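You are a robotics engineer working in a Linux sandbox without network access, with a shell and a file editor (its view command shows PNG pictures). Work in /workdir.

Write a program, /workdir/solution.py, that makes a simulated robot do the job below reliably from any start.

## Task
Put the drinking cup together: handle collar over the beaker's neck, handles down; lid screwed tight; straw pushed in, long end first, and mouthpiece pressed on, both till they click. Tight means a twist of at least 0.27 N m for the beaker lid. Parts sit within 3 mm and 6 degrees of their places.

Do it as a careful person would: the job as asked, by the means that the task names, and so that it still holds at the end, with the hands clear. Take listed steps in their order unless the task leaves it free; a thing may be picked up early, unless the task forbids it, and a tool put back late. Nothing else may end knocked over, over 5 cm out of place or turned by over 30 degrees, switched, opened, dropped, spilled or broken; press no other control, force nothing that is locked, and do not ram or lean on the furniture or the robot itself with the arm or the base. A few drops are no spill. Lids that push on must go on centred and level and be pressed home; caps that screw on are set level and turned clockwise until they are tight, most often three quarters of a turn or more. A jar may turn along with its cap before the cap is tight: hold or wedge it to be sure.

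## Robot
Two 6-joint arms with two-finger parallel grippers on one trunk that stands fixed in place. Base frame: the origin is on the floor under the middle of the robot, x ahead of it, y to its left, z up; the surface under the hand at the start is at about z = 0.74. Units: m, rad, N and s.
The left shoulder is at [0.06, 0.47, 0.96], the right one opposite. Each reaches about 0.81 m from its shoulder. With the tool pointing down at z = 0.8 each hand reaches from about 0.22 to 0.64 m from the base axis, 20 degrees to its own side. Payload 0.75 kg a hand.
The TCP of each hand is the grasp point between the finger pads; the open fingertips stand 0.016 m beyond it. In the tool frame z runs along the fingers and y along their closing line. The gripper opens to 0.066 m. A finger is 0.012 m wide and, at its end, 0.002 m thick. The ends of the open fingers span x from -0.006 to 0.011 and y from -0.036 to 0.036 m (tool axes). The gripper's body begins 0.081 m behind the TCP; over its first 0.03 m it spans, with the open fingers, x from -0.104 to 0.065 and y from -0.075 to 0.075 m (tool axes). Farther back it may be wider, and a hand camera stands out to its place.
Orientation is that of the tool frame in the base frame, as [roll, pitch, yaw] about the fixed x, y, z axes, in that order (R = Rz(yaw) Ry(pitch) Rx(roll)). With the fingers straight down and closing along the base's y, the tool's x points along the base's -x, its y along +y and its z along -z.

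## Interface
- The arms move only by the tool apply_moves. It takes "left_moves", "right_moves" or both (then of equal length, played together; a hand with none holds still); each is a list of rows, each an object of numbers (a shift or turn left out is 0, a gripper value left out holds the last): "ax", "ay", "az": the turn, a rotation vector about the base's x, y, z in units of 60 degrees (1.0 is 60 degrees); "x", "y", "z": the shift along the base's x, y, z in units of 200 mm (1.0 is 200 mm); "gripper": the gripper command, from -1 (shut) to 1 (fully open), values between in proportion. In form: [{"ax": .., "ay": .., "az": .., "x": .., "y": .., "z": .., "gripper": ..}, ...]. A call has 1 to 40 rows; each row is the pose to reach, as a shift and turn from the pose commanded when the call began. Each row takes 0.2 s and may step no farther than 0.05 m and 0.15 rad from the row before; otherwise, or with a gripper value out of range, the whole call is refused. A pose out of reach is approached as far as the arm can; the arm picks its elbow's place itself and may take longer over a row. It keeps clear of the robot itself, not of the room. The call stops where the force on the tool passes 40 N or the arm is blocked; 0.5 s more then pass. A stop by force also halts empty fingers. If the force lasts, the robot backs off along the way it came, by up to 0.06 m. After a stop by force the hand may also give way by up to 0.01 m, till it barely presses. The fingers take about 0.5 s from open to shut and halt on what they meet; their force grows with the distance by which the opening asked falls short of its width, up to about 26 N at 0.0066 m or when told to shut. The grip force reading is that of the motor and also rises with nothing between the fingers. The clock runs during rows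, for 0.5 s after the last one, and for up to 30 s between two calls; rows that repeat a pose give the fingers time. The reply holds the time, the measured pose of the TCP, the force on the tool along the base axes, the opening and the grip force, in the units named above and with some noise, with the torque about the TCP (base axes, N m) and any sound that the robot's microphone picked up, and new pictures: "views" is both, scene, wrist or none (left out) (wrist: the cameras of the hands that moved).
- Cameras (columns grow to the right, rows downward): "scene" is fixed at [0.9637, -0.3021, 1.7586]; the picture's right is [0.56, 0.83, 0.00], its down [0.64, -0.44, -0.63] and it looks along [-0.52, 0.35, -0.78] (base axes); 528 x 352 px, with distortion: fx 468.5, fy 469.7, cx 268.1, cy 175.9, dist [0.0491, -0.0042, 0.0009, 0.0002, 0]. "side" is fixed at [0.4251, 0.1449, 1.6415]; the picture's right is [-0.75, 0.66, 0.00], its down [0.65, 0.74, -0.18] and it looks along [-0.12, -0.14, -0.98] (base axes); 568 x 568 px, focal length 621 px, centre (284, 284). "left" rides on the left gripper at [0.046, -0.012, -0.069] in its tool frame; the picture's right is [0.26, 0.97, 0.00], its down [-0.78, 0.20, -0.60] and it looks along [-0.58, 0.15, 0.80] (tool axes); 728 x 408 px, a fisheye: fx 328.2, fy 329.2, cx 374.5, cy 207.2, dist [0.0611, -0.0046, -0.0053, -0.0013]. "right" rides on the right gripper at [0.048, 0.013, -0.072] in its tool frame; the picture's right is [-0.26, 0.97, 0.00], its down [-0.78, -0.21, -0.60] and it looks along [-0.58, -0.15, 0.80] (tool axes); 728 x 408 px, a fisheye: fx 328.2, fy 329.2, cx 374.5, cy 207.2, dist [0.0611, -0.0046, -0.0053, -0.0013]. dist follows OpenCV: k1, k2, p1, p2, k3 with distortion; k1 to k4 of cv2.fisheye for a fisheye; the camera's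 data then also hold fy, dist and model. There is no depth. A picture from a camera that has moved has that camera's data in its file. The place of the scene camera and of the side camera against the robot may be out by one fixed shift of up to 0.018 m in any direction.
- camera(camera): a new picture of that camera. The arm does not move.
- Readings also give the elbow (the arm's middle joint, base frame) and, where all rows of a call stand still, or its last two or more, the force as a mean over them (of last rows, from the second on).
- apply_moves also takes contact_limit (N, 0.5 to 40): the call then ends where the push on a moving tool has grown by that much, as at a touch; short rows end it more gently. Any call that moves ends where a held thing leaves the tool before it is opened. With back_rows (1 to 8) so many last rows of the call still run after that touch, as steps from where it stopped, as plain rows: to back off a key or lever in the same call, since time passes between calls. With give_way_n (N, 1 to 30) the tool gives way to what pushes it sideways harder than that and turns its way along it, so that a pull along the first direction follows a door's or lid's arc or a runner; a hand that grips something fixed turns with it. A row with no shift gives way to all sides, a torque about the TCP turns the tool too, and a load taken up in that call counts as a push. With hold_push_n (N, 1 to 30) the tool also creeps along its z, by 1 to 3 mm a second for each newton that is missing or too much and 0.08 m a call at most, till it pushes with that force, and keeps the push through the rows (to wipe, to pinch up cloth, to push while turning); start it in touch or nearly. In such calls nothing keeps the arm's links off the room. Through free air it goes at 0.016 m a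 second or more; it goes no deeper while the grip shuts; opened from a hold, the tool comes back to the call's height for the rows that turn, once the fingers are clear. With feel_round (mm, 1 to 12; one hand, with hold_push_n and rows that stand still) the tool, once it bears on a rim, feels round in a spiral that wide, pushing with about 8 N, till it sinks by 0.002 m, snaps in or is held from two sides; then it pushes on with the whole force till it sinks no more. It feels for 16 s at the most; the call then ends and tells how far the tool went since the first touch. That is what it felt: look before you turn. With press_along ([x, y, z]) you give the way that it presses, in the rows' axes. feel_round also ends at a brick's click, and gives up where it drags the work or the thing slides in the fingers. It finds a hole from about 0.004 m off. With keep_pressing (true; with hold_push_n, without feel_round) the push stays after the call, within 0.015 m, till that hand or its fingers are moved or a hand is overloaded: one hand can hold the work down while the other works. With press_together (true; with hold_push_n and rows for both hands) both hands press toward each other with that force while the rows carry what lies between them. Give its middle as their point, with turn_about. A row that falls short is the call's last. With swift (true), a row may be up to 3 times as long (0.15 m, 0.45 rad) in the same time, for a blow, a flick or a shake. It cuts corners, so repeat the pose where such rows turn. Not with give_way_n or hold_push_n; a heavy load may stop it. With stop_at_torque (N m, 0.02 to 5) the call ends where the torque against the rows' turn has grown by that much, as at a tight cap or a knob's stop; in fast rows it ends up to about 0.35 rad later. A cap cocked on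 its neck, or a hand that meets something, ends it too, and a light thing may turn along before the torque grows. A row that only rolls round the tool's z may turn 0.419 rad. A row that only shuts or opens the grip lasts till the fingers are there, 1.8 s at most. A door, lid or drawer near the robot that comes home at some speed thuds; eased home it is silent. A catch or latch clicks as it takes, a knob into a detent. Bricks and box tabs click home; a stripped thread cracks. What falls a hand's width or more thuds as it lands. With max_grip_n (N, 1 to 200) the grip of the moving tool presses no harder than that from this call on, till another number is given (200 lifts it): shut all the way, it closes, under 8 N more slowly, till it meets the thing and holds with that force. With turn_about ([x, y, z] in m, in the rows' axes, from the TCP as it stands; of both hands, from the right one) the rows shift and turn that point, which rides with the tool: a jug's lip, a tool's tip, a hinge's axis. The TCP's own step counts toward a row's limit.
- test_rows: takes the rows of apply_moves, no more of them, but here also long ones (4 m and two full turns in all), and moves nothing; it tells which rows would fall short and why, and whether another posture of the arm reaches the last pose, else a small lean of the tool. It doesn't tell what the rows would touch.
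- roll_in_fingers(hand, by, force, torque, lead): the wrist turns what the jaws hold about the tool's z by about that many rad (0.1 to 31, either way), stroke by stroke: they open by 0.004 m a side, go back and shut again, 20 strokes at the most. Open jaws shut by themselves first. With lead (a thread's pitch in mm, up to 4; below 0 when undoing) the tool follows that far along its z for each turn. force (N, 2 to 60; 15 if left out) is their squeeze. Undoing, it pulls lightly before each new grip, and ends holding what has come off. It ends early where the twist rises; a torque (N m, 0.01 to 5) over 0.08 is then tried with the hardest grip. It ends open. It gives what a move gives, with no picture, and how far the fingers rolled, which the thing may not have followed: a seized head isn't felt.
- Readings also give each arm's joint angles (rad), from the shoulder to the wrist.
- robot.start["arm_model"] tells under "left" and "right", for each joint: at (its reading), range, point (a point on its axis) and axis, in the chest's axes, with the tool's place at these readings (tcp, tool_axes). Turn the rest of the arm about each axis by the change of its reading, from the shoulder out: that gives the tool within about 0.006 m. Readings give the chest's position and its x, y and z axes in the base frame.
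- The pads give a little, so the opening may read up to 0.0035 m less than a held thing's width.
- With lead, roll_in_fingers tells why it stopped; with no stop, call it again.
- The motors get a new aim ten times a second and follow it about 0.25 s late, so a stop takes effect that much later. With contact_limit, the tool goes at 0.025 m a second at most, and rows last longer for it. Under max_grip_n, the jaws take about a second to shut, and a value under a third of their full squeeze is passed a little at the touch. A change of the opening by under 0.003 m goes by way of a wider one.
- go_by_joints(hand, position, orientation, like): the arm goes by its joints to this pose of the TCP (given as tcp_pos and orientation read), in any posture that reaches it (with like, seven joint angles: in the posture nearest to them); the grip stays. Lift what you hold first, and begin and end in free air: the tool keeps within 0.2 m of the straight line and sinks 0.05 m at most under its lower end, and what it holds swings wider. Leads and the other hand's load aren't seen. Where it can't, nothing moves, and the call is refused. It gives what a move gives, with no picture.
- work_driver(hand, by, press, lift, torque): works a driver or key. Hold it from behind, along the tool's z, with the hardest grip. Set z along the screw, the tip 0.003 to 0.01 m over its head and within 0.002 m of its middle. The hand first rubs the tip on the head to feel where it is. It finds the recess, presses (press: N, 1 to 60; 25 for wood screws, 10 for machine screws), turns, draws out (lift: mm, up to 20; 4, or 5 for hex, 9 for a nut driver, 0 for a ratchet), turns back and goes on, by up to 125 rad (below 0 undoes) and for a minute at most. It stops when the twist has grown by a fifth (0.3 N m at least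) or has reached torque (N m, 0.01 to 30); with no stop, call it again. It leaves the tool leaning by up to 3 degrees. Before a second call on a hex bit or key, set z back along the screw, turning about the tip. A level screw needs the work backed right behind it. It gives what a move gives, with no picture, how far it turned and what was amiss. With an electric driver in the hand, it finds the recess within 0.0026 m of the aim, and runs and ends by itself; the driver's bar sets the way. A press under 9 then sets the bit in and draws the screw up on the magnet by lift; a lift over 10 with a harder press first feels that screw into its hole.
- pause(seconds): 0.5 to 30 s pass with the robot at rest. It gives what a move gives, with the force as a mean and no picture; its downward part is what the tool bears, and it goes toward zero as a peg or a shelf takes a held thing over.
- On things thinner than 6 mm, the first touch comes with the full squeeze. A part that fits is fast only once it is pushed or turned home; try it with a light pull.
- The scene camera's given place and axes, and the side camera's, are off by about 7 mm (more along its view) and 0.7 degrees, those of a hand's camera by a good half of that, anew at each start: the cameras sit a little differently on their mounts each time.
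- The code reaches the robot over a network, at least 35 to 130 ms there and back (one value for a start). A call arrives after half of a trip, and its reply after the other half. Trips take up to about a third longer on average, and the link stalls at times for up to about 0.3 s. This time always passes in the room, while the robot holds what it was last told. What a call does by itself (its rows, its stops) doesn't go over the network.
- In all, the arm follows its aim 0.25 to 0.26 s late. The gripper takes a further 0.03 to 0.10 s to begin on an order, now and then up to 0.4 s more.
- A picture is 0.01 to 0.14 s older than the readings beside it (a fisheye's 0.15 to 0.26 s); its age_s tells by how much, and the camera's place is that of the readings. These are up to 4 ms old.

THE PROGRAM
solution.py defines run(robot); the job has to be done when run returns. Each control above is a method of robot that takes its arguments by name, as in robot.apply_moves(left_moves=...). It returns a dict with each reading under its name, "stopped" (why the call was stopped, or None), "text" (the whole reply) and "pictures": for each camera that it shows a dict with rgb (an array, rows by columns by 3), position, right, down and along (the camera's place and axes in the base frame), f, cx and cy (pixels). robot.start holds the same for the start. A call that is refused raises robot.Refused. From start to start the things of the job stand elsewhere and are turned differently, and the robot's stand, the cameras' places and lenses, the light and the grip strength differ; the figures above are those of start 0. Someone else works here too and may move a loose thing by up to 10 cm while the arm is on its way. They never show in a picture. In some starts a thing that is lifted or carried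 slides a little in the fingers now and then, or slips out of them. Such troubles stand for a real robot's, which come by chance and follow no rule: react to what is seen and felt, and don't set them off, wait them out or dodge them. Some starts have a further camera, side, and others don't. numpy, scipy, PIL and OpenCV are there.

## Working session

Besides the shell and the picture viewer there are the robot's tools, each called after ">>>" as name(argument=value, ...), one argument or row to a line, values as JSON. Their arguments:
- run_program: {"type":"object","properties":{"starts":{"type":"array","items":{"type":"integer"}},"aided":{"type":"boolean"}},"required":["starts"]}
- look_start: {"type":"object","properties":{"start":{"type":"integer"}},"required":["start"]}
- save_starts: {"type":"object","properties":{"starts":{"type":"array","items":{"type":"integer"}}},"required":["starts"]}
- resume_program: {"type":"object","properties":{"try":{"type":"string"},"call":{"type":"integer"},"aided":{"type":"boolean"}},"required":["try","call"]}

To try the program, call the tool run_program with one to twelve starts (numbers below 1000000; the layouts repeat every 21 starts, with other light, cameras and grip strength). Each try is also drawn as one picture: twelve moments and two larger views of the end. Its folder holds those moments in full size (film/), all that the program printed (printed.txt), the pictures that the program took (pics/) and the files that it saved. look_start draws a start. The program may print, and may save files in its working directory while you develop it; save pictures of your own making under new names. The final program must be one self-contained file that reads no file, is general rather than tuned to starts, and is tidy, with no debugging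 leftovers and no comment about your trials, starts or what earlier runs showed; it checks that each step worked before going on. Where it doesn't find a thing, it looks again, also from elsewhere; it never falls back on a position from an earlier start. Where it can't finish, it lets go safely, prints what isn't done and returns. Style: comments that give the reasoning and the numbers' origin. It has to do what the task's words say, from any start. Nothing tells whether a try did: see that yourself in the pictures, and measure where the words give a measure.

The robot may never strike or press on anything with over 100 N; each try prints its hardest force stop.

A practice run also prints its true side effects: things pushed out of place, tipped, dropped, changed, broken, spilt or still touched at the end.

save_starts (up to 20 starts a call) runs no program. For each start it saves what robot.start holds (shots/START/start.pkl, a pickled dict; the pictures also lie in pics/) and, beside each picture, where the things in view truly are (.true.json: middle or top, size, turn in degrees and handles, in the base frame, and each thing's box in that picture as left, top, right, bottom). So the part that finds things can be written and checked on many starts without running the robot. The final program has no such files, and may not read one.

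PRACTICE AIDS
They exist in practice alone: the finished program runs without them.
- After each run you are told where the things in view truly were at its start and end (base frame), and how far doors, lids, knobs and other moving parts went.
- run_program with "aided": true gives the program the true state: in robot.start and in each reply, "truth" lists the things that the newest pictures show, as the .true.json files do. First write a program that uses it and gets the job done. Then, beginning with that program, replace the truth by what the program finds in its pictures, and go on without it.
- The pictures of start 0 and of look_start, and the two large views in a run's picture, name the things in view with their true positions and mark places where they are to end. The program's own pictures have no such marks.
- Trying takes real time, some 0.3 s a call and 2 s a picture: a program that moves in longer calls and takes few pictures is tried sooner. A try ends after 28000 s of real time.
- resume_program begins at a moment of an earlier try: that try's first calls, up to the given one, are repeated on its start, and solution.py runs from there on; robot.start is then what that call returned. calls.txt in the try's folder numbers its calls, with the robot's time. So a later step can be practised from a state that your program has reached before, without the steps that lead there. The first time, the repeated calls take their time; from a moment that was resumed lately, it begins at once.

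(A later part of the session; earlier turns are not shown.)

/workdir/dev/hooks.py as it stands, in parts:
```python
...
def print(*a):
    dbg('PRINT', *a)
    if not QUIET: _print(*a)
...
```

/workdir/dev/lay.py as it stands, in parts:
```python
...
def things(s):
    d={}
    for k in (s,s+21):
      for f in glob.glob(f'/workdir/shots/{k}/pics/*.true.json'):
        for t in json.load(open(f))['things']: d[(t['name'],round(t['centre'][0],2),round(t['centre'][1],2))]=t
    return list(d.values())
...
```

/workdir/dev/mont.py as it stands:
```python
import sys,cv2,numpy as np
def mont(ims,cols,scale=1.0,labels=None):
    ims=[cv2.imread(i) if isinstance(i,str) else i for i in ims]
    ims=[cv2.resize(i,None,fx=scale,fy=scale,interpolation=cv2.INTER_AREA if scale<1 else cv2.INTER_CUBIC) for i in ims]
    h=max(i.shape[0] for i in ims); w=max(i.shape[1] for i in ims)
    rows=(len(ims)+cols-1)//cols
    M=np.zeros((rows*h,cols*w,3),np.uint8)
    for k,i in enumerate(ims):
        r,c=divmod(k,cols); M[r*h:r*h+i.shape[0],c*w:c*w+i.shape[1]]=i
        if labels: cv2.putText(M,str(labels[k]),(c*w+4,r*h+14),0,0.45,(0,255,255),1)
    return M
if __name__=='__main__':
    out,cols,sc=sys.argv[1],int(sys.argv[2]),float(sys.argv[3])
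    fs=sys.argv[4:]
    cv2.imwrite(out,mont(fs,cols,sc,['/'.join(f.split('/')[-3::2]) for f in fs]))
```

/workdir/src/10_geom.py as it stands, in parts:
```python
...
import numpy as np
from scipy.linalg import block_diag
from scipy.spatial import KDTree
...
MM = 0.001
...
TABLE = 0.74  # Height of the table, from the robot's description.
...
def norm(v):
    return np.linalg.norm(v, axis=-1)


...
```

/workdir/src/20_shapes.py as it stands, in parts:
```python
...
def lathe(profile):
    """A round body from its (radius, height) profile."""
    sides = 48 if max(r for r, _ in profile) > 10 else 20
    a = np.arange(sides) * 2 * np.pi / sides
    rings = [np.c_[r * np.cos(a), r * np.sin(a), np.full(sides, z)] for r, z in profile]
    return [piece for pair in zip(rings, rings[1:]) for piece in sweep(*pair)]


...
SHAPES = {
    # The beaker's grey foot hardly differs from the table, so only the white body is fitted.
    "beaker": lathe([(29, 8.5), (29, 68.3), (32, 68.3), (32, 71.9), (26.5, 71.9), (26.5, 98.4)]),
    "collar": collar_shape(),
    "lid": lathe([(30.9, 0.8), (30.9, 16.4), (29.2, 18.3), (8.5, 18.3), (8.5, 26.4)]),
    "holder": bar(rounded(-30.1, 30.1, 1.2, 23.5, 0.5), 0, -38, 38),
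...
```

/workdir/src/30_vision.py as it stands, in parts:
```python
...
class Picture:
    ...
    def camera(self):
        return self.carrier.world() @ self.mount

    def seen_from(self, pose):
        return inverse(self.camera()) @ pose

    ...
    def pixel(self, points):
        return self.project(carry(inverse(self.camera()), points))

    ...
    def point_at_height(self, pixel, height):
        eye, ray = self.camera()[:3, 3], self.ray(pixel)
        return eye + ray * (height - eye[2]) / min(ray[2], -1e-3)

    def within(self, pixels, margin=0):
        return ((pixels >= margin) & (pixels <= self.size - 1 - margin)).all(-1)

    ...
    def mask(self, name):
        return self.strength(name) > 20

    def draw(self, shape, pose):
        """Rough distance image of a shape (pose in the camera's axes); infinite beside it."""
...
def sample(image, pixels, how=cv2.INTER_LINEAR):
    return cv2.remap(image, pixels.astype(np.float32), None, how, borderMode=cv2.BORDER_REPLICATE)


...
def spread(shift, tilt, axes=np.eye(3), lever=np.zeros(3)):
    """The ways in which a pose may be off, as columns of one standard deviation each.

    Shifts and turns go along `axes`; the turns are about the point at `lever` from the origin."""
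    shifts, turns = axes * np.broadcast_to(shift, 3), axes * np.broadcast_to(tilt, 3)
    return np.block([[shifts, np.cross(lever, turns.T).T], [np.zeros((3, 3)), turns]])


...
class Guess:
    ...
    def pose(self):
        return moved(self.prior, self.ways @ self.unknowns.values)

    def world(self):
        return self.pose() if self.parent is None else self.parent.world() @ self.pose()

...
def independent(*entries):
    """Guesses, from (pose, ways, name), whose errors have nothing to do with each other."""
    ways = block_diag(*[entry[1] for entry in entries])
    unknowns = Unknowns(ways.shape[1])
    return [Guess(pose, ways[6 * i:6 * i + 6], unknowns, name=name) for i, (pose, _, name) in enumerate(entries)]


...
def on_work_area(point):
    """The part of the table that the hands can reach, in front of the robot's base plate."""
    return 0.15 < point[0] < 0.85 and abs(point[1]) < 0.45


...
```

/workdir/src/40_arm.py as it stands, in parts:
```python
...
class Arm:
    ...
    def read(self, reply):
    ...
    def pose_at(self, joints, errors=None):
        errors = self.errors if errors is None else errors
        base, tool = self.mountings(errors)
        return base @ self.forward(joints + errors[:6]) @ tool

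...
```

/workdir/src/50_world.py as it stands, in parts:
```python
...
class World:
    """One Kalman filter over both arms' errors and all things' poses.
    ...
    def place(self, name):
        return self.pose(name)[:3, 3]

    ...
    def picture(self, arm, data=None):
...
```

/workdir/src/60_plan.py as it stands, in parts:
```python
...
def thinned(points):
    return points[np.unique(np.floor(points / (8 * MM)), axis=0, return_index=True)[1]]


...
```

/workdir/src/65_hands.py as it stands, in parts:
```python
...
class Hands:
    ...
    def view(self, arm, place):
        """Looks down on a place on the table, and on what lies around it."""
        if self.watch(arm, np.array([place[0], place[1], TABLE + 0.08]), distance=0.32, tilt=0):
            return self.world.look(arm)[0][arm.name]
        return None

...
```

View /tmp/a.png

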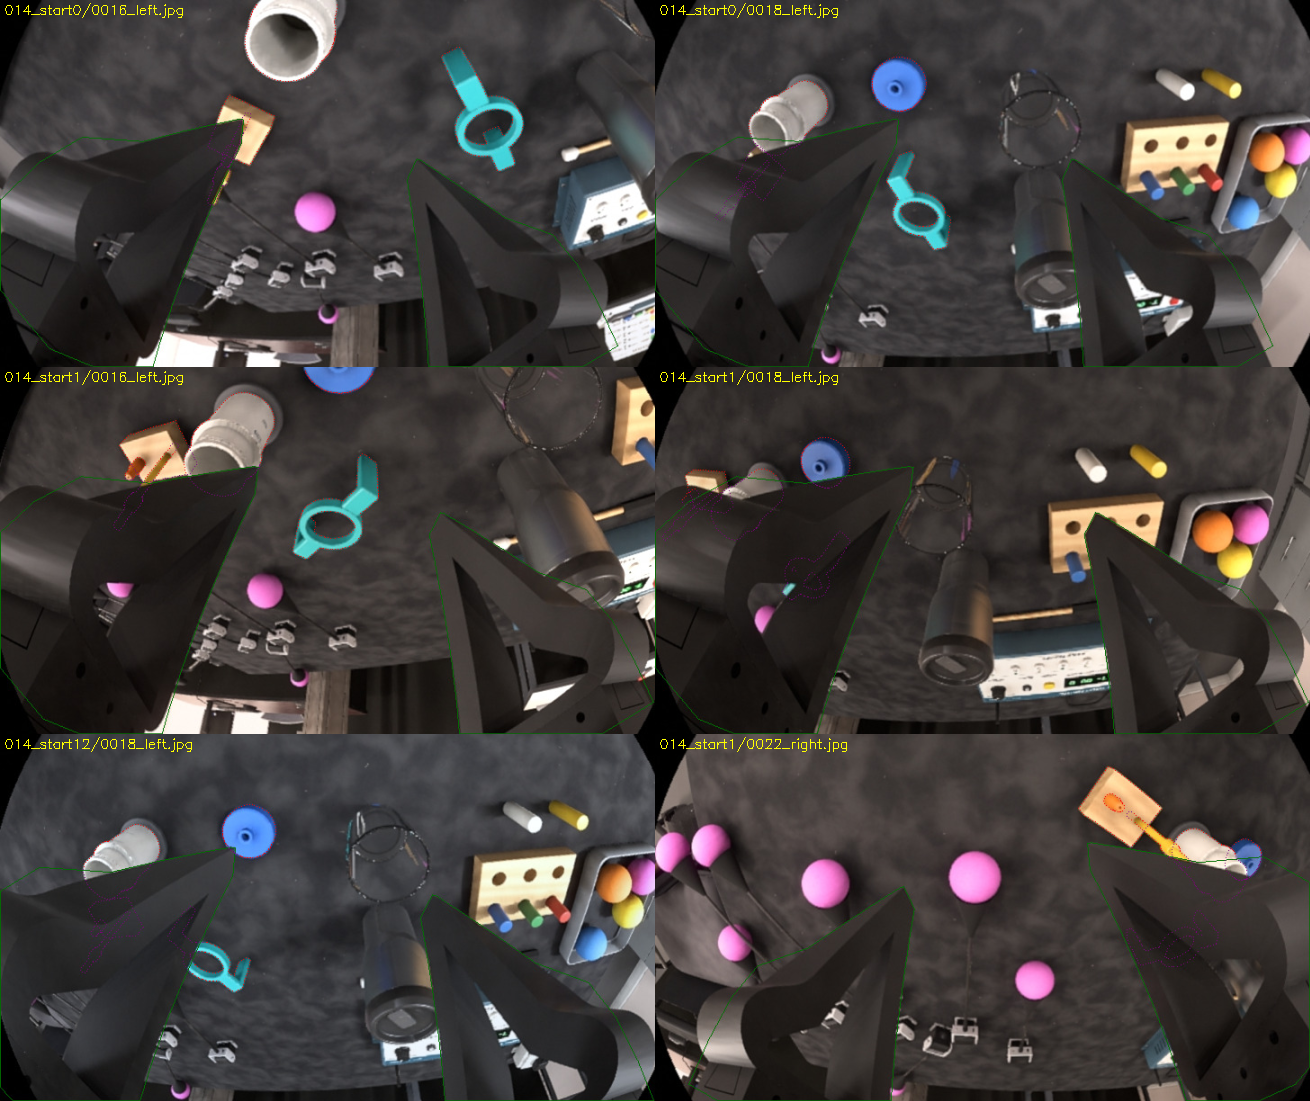

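```bash
cd /workdir && ls runs | tail -12 && cat > dev/sv.py <<'E'
# survey pictures of a run, offline
import sys,pickle,glob,time,types,re
sys.path.insert(0,'/workdir/dev')
exec(''.join(open(f).read() for f in sorted(glob.glob('/workdir/src/*.py'))))
from lay import things
from mont import mont
np.set_printoptions(precision=3,suppress=True,linewidth=200)
def load(run):
    s0,calls=pickle.load(open(f'/workdir/runs/{run}/calls.pkl','rb')); snaps=pickle.load(open(f'/workdir/runs/{run}/snaps.pkl','rb'))
    return s0,calls,snaps
def world_at(s0,snaps,n):
    wd,ad=pickle.loads(snaps[n]); w=World(types.SimpleNamespace(start=s0)); w.__dict__.update(wd)
    for k,a in w.arms.items(): a.__dict__.update(ad[k])
    return w
def data_at(calls,n):
    (h,p),=calls[n-1][2]['pictures'].items(); return h,dict(p,rgb=cv2.imdecode(p['rgb'],1))
def survey(run,count=6):
    s0,calls,snaps=load(run); ns=sorted(snaps)[:count]; W=world_at(s0,snaps,ns[-1]); views=[]
    for n in ns:
        w=world_at(s0,snaps,n); h,d=data_at(calls,n); views.append((W.arms[h],w.picture(w.arms[h],d),w.arms[h].joints))
    return W,views
E
cat > /tmp/o.py <<'E'
exec(open('/workdir/dev/sv.py').read())
ims=[]
for run,s in (('014_start0',0),('014_start1',1),('014_start12',12)):
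    W,views=survey(run); T={t['name']:t for t in things(s)}
    off=np.r_[W.place('beaker')[:2]-T['drinking beaker']['centre'][:2],0]
    arm,p,q=views[3]; p.carrier,=independent((arm.pose_at(q),spread(0,0),None))
    im=cv2.resize(np.clip(p.rgb[...,::-1]*1.8,0,255).astype(np.uint8),None,fx=3,fy=3,interpolation=cv2.INTER_CUBIC); a=np.arange(0,6.28,.2); al=[]
    for n,prof in (('tumbler',[(40,92),(32,0)]),('travel mug',[(41,175),(41,150),(33,0)])):
        for r,z in prof:
            u=p.pixel(np.c_[r*np.cos(a),r*np.sin(a),a*0+z]*MM+[*T[n]['centre'][:2],TABLE]+off); al.append(u)
            for v in u: cv2.circle(im,tuple(np.rint(v*3+1).astype(int)),1,(0,0,255),-1)
    c=(np.vstack(al).mean(0)*3).astype(int); ims.append(im[max(c[1]-450,0):c[1]+450,c[0]-220:c[0]+220])
cv2.imwrite('/tmp/a.png',mont(ims,3))
E
OMP_NUM_THREADS=1 python3 /tmp/o.py
```

```text
005_start25
006_start0
007_start0
008_start0
009_start0
010_start0
011_start0
012_start0
013_start0
014_start0
014_start1
014_start12
```

View /tmp/a.png

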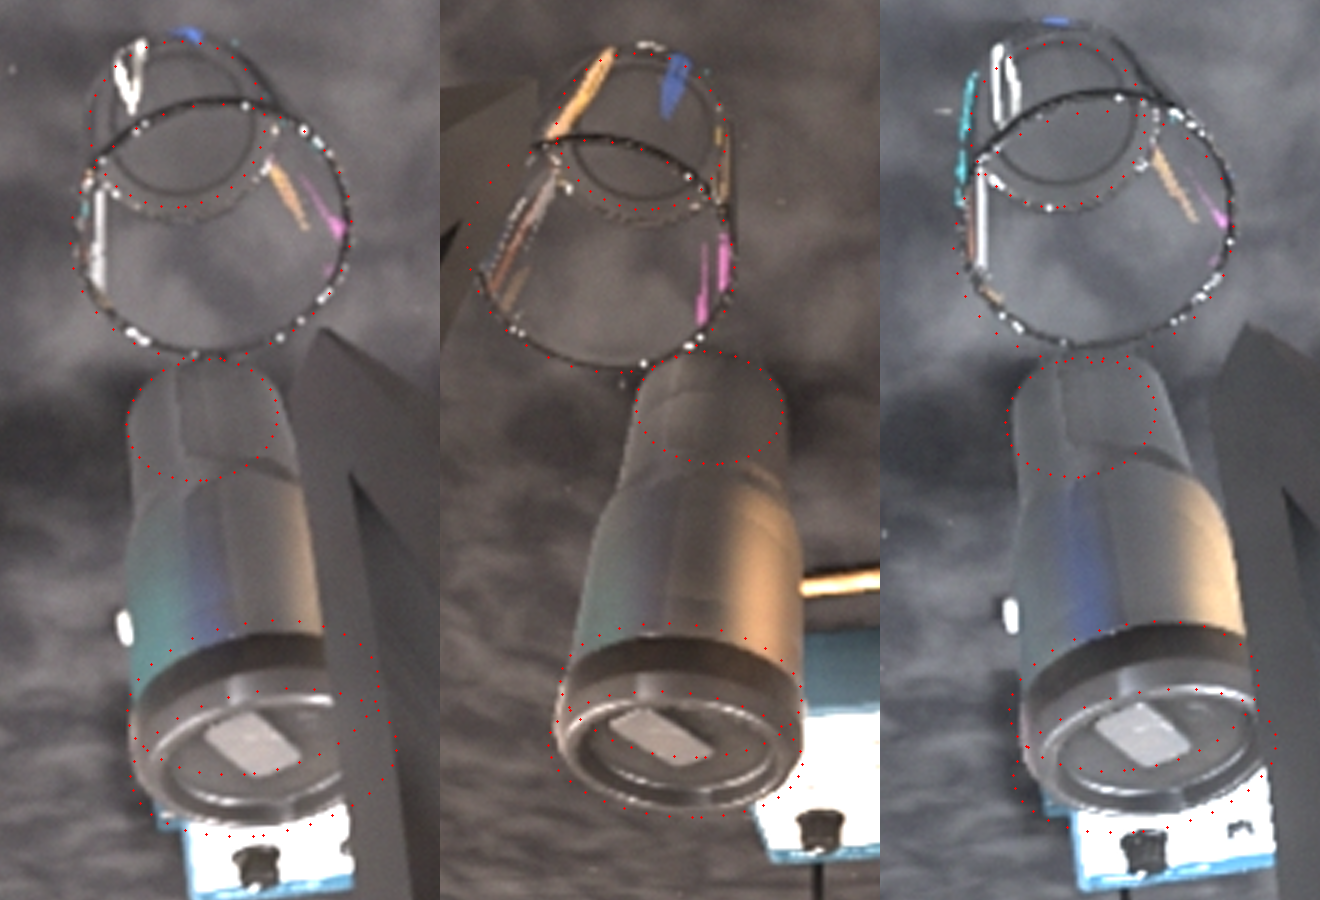

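```bash
cd /workdir && cat > src/55_clutter.py <<'E'
# ---------------------------------------------------------------------------------------------
# Things that share the table and must not be touched
# ---------------------------------------------------------------------------------------------

# A glass tumbler and a steel mug have no colour of their own. They are known by their round
# edges: (radius, height) in mm, the highest first.
VESSELS = (((39, 91.5),), ((36, 174), (39.5, 148)))
BALL = 31 * MM  # Radius of the pink balls.
CELL = 1.5 * MM
GRID = np.moveaxis(np.mgrid[0.15:0.85:CELL, -0.5:0.5:CELL], 0, -1)


def ring_evidence(picture, radius, height):
    """For a level ring round each point of GRID: how much of it lies along edges, and how much is in view."""
    pixels = picture.pixel(np.insert(GRID, 2, TABLE + height, axis=-1))
    shown = picture.within(pixels, 3) & np.isinf(sample(cv2.erode(picture.blinds, np.ones((9, 9))), pixels, cv2.INTER_NEAREST))
    level = sample(np.log(cv2.GaussianBlur(picture.rgb.mean(2), (0, 0), 0.7) + 10), pixels)
    slope = (cv2.Scharr(level, -1, 1, 0) + 1j * cv2.Scharr(level, -1, 0, 1)) / 32
    edges = shown * slope ** 2 / (abs(slope) ** 2 + 0.05 ** 2)  # Squared: light to dark or dark to light.
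    steps = np.arange(-34, 35) * CELL
    offsets = steps + 1j * steps[:, None]
    ring = np.exp(-((abs(offsets) - radius) / (3 * MM)) ** 2)
    ring /= ring.sum()
    radial = ring * np.exp(2j * np.angle(offsets))
    return (cv2.filter2D(edges.real, -1, radial.real) + cv2.filter2D(edges.imag, -1, radial.imag),
            cv2.filter2D(shown.astype(np.float32), -1, ring))


def vessel_scores(pictures, rings):
    found, shown = np.sum([ring_evidence(picture, r * MM, z * MM) for picture in pictures for r, z in rings], axis=0)
    return found / (shown + 0.5 * len(rings))
E
cat > /tmp/o.py <<'E'
exec(open('/workdir/dev/sv.py').read())
ims=[]
for run,s in (('014_start0',0),('014_start1',1),('014_start12',12)):
    W,views=survey(run); T={t['name']:t for t in things(s)}
    off=np.r_[W.place('beaker')[:2]-T['drinking beaker']['centre'][:2],0]
    for arm,p,q in views: p.carrier,=independent((arm.pose_at(q),spread(0,0),None))
    for n,rings in zip(('tumbler','travel mug'),VESSELS):
        t0=time.time(); S=vessel_scores([v[1] for v in views],rings); d=norm(GRID-T[n]['centre'][:2]-off[:2])
        print(s,n,S[d<.012].max(),S[d>.03].max(),(GRID.reshape(-1,2)[S.argmax()]-T[n]['centre'][:2]-off[:2])*1e3,time.time()-t0)
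        at=np.unravel_index((S*(d<.012)).argmax(),S.shape)
        for r,z in rings: print('   ',[np.round([e[at] for e in ring_evidence(v[1],r*MM,z*MM)],2).tolist() for v in views][:4])
        ims.append(cv2.cvtColor(np.clip(S*600+60,0,255).astype(np.uint8),cv2.COLOR_GRAY2BGR))
cv2.imwrite('/tmp/a.png',mont(ims,2,.7))
E
OMP_NUM_THREADS=1 python3 /tmp/o.py | sed -E 's/(\.[0-9]{2})[0-9]+/\1/g'
```

```text
0 tumbler 0.20 0.21 [  39.88 -706.33] 0.41
    [[0.23, 0.89], [0.0, 0.0], [0.02, 0.18], [0.27, 0.99]]
0 travel mug 0.22 0.17 [3.88 3.16] 0.81
    [[-0.0, 0.0], [-0.0, 0.0], [0.0, 0.0], [0.34, 0.63]]
    [[-0.0, 0.0], [0.0, -0.0], [0.10, 0.25], [0.18, 0.63]]
1 tumbler 0.22 0.21 [-2.61  0.31] 0.39
    [[0.10, 0.46], [0.0, 0.0], [0.15, 0.68], [0.27, 0.75]]
1 travel mug 0.24 0.14 [4.88 0.31] 0.85
    [[0.52, 0.98], [0.0, -0.0], [0.15, 0.40], [0.46, 1.0]]
    [[0.17, 0.97], [0.0, -0.0], [0.07, 0.54], [0.28, 1.0]]
12 tumbler 0.26 0.24 [-5.51   3.69] 0.40
    [[0.23, 0.61], [-0.0, 0.0], [0.02, 0.15], [0.33, 1.0]]
12 travel mug 0.25 0.17 [0.49  3.69] 0.90
    [[0.0, 0.0], [-0.0, -0.0], [-0.0, 0.0], [0.37, 0.77]]
    [[-0.0, -0.0], [-0.0, 0.0], [0.10, 0.18], [0.23, 0.77]]
```

View /tmp/a.png

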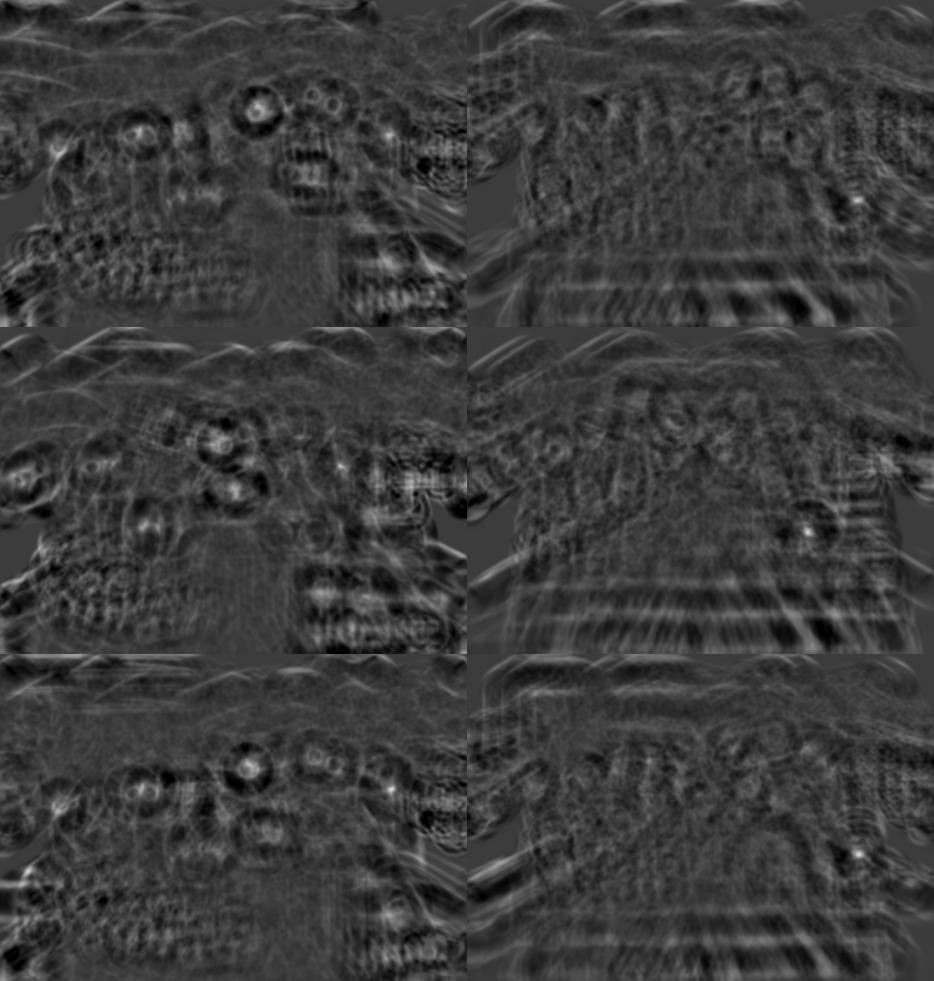

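```bash
cd /workdir && cat > src/55_clutter.py <<'E'
# ---------------------------------------------------------------------------------------------
# Things that share the table and must not be touched
# ---------------------------------------------------------------------------------------------

# A glass tumbler and a steel mug have no colour of their own. They are known by their round
# edges: (radius, height) in mm, the highest first.
VESSELS = (((38.5, 91), (27, 3)), ((36, 174), (39.5, 148)))
BALL = 31 * MM  # Radius of the pink balls.
CELL = 1.5 * MM
GRID = np.moveaxis(np.mgrid[0.2:0.75:CELL, -0.5:0.5:CELL], 0, -1)


def ring_evidence(picture, radius, height):
    """For a level ring round each point of GRID: how much of it lies along edges, and how much
    is in view. Large bright patches belong to other things."""
    bright = cv2.morphologyEx((picture.rgb.max(2) > 115).astype(np.uint8), cv2.MORPH_OPEN, np.ones((7, 7)))
    hidden = cv2.dilate(bright | np.isfinite(picture.blinds), np.ones((9, 9)))
    pixels = picture.pixel(np.insert(GRID, 2, TABLE + height, axis=-1))
    shown = picture.within(pixels, 3) & (sample(hidden, pixels) == 0)
    level = sample(np.log(cv2.GaussianBlur(picture.rgb.mean(2), (0, 0), 0.7) + 10), pixels)
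    slope = (cv2.Scharr(level, -1, 1, 0) + 1j * cv2.Scharr(level, -1, 0, 1)) / 32
    # Squared, an edge from light to dark is the same as one from dark to light.
    edges = shown * gaussian_filter(slope ** 2, 0.8) / (gaussian_filter(abs(slope) ** 2, 0.8) + 0.05 ** 2)
    steps = np.arange(-32, 33) * CELL
    offsets = steps + 1j * steps[:, None]
    ring = np.exp(-((abs(offsets) - radius) / (2.5 * MM)) ** 2)
    ring /= ring.sum()
    radial = ring * np.exp(2j * np.angle(offsets))
    return (cv2.filter2D(edges.real, -1, radial.real) + cv2.filter2D(edges.imag, -1, radial.imag),
            cv2.filter2D(shown.astype(np.float32), -1, ring))


def vessel_scores(pictures, rings):
    found, shown = np.sum([ring_evidence(picture, r * MM, z * MM) for picture in pictures for r, z in rings], axis=0)
    return found / (shown + 0.5 * len(rings))


def find_balls(pictures):
    """The middles of the balls, each from the picture that shows it most fully."""
    sightings = []
    for picture in pictures:
        _, _, stats, centres = cv2.connectedComponentsWithStats(picture.mask("ball").astype(np.uint8))
        for area, centre in zip(stats[1:, cv2.CC_STAT_AREA], centres[1:]):
            middle = picture.point_at_height(centre, TABLE + BALL + 1 * MM)
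            full = np.pi * (picture.focal[0] * BALL / norm(middle - picture.camera()[:3, 3])) ** 2
            if 0.35 < area / full < 1.5 and on_work_area(middle):
                sightings.append((abs(area / full - 1), middle))
    balls = []
    for _, middle in sorted(sightings, key=lambda item: item[0]):
        if all(norm(middle - ball) > 1.3 * BALL for ball in balls):
            balls.append(middle)
    return balls
E
sed -i 's/^from scipy.linalg import block_diag/from scipy.linalg import block_diag\nfrom scipy.ndimage import gaussian_filter/' src/10_geom.py
cat >> /tmp/o.py <<'E'
E
python3 - <<'E'
s=open('/tmp/o.py').read()
s=s.replace("cv2.imwrite('/tmp/a.png'","""    B=np.array([t['centre'] for t in things(s) if t['name']=='foam ball'])
    print([(b[:2].round(2).tolist(),int(norm(B+off-b).min()*1e3)) for b in find_balls([v[1] for v in views])])
cv2.imwrite('/tmp/a.png'""")
open('/tmp/o.py','w').write(s)
E
OMP_NUM_THREADS=1 python3 /tmp/o.py | sed -E 's/(\.[0-9]{2})[0-9]+/\1/g'
```

```text
0 tumbler 0.22 0.31 [ -61.61 -283.33] 0.76
    [[0.21, 0.81], [0.0, 0.0], [0.05, 0.18], [0.34, 0.99]]
    [[0.21, 1.0], [-0.0, -0.0], [0.0, 0.0], [0.27, 1.0]]
0 travel mug 0.18 0.13 [5.88 1.66] 0.72
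    [[-0.0, 0.0], [-0.0, -0.0], [0.0, 0.0], [0.21, 0.40]]
    [[0.0, 0.0], [0.0, -0.0], [0.00, 0.10], [0.28, 0.66]]
[([0.47, -0.2], 0), ([0.64, -0.09], 6), ([0.49, -0.39], 10)]
1 tumbler 0.27 0.35 [ -62.11 -253.18] 0.74
    [[0.12, 0.46], [-0.0, 0.0], [0.21, 0.69], [0.33, 0.75]]
    [[0.20, 0.68], [0.0, 0.0], [0.11, 0.38], [0.34, 1.0]]
1 travel mug 0.21 0.18 [5.38 0.31] 0.82
    [[0.15, 0.36], [-0.0, 0.0], [0.10, 0.23], [0.40, 0.80]]
    [[0.12, 0.81], [-0.0, 0.0], [0.03, 0.40], [0.31, 0.87]]
[([0.49, -0.3], 9), ([0.65, -0.19], 5)]
12 tumbler 0.28 0.25 [-5.01   3.69] 0.84
    [[0.23, 0.54], [-0.0, 0.0], [0.07, 0.15], [0.43, 1.0]]
    [[0.28, 1.0], [-0.0, 0.0], [-0.0, -0.0], [0.33, 1.0]]
12 travel mug 0.21 0.15 [0.99  3.69] 0.87
    [[0.0, 0.0], [0.0, 0.0], [0.0, 0.0], [0.25, 0.47]]
    [[0.0, -0.0], [0.0, 0.0], [0.00, 0.05], [0.25, 0.72]]
[([0.48, -0.19], 4), ([0.64, -0.08], 4), ([0.5, -0.38], 6)]
```

```bash
cd /workdir && cat > src/55_clutter.py <<'E'
# ---------------------------------------------------------------------------------------------
# Things that share the table and must not be touched
# ---------------------------------------------------------------------------------------------

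# A glass tumbler and a steel mug have no colour of their own. They are known by their round
# edges: (radius, height) in mm, the highest first.
VESSELS = (((38.5, 91), (27, 3)), ((36, 174), (39.5, 148)))
BALL = 31 * MM  # Radius of the pink balls.
CELL = 1.5 * MM
GRID = np.moveaxis(np.mgrid[0.25:0.75:CELL, -0.5:0.5:CELL], 0, -1)


def ring_evidence(picture, radius, height):
    """For a level ring round each point of GRID: how much of it lies along edges, and how much is in view."""
    pixels = picture.pixel(np.insert(GRID, 2, TABLE + height, axis=-1))
    hidden = cv2.dilate(np.isfinite(picture.blinds).astype(np.uint8), np.ones((9, 9)))
    shown = picture.within(pixels, 3) & (sample(hidden, pixels) == 0)
    level = sample(np.log(cv2.GaussianBlur(picture.rgb.mean(2), (0, 0), 0.7) + 10), pixels)
    slope = (cv2.Scharr(level, -1, 1, 0) + 1j * cv2.Scharr(level, -1, 0, 1)) / 32
    # Squared, an edge from light to dark is the same as one from dark to light.
    edges = shown * gaussian_filter(slope ** 2, 0.8) / (gaussian_filter(abs(slope) ** 2, 0.8) + 0.05 ** 2)
    steps = np.arange(-32, 33) * CELL
    offsets = steps + 1j * steps[:, None]
    ring = np.exp(-((abs(offsets) - radius) / (2.5 * MM)) ** 2)
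    ring /= ring.sum()
    radial = ring * np.exp(2j * np.angle(offsets))
    return (cv2.filter2D(edges.real, -1, radial.real) + cv2.filter2D(edges.imag, -1, radial.imag),
            cv2.filter2D(shown.astype(np.float32), -1, ring))


def vessel_scores(pictures, rings):
    found, shown = np.sum([ring_evidence(picture, r * MM, z * MM) for picture in pictures for r, z in rings], axis=0)
    return found / (shown + 0.5 * len(rings))


def find_balls(pictures):
    """The middles of the balls, each from the picture that shows it most fully."""
    sightings = []
    for picture in pictures:
        _, _, stats, centres = cv2.connectedComponentsWithStats(picture.mask("ball").astype(np.uint8))
        for area, centre in zip(stats[1:, cv2.CC_STAT_AREA], centres[1:]):
            middle = picture.point_at_height(centre, TABLE + BALL + 1 * MM)
            full = np.pi * (picture.focal[0] * BALL / norm(middle - picture.camera()[:3, 3])) ** 2
            if 0.35 < area / full < 1.5 and on_work_area(middle):
                sightings.append((abs(area / full - 1), middle))
    balls = []
    for _, middle in sorted(sightings, key=lambda item: item[0]):
        if all(norm(middle - ball) > 1.3 * BALL for ball in balls):
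            balls.append(middle)
    return balls


def find_clutter(world, pictures):
    """Points on the vessels and balls that these pictures show."""
    known = [name for name in world.poses if name not in world.missing]
    for picture in pictures:
        balls = cv2.morphologyEx(picture.mask("ball").astype(np.uint8), cv2.MORPH_OPEN, np.ones((7, 7)))
        drawn = [picture.draw(SHAPES[name], picture.seen_from(world.pose(name))) for name in known]
        picture.blinds = np.where(balls, 0, np.min(drawn + [picture.blinds], axis=0))
    free = np.all([norm(GRID - world.place(name)[:2]) > 55 * MM for name in known], axis=0)
    dome = [(BALL / MM * np.sin(a), BALL / MM * np.cos(a)) for a in np.linspace(0.1, 2, 7)]
    clouds = [np.vstack(lathe(dome)) + middle for middle in find_balls(pictures)]
    for rings in VESSELS:
        scores = vessel_scores(pictures, rings) * free
        if scores.max() > 0.15:  # The table's own mottling stays under this.
            top = rings[0][1] + 1
            place = GRID.reshape(-1, 2)[scores.argmax()]
            clouds.append(np.vstack(lathe([(41, 0), (41, top), (26, top + 1), (11, top + 2)])) + [*place, TABLE])
    return thinned(np.vstack([world.clutter] + clouds))


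E
cat > dev/cl.py <<'E'
exec(open('/workdir/dev/sv.py').read())
_vs=vessel_scores; SS=[]
def vessel_scores(p,r): SS.append(_vs(p,r)); return SS[-1]
for run in sys.argv[1:]:
    run=run.split('/')[-1]; s=int(run.split('start')[1])%21
    W,views=survey(run); T={t['name']:t for t in things(s)}; SS.clear()
    off=np.r_[W.place('beaker')[:2]-T['drinking beaker']['centre'][:2],0]
    for arm,p,q in views: p.carrier,=independent((arm.pose_at(q),spread(0,0),None))
    find_clutter(W,[v[1] for v in views]); o=f'{run} L{s}'
    free = np.all([norm(GRID - W.place(name)[:2]) > 55 * MM for name in W.poses], axis=0)
    for n,S in zip(('tumbler','travel mug'),SS):
        S=S*free; d=norm(GRID-T[n]['centre'][:2]-off[:2])
        o+=f" | {n[:3]} y{T[n]['centre'][1]:.2f} {S[d<.015].max():.2f} vs {S[d>.03].max():.2f} err {d.ravel()[S.argmax()]*1e3:.0f}"
    B=np.array([t['centre'] for t in things(s) if t['name']=='foam ball'])
    print(o,[int(norm(B+off-b).min()*1e3) for b in find_balls([v[1] for v in views])])
E
OMP_NUM_THREADS=1 python3 dev/cl.py runs/014*; sed -n 30,42p runs/014_start0/log.txt | cut -c1-200;  python3 dev/mont.py /tmp/a.png 2 0.9 runs/014_start0/ov/00{62,68}_left.jpg
```

```text
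014_start0 L0 | tum y0.33 0.23 vs 0.15 err 2 | tra y0.33 0.26 vs 0.12 err 5 [0, 6, 10]
014_start1 L1 | tum y0.23 0.27 vs 0.18 err 0 | tra y0.23 0.29 vs 0.18 err 4 [9, 5]
014_start12 L12 | tum y0.33 0.29 vs 0.15 err 7 | tra y0.33 0.30 vs 0.19 err 4 [4, 4, 6]
[57 58s] > take lid left c0.1 p0 w62
[62 64s] look l col 108/147[-3 3 0] lid 145/145[-6 3 0] hol 0/8[-3 3 -4] MISSING {'beaker'} 0.7s
[62 64s] PRINT Setback: the lid isn't where it was
[62 64s] > recover
[66 70s] > find beaker
[66 70s] > watch left 
[68 71s] look l bea 48/48[-4 3 0] col 98/99[-4 3 0] lid 89/90[-5 4 0] hol 41/41[-4 3 -4] str 57/59[-4 3 0] mou 7/10[-5 3 0] 0.5s
[68 71s] > take lid left c0.4 p15 w62
[71 75s] look l lid 241/244[-5 3 0] 0.2s
[73 77s] look l lid 263/264[-5 4 0] 0.1s
[81 85s] look l lid 264/272[-5 4 0] 0.1s
[85 90s] look l lid 229/233[-5 4 0] 0.1s
[85 90s] < take gap 60.90 lean 0.11
```

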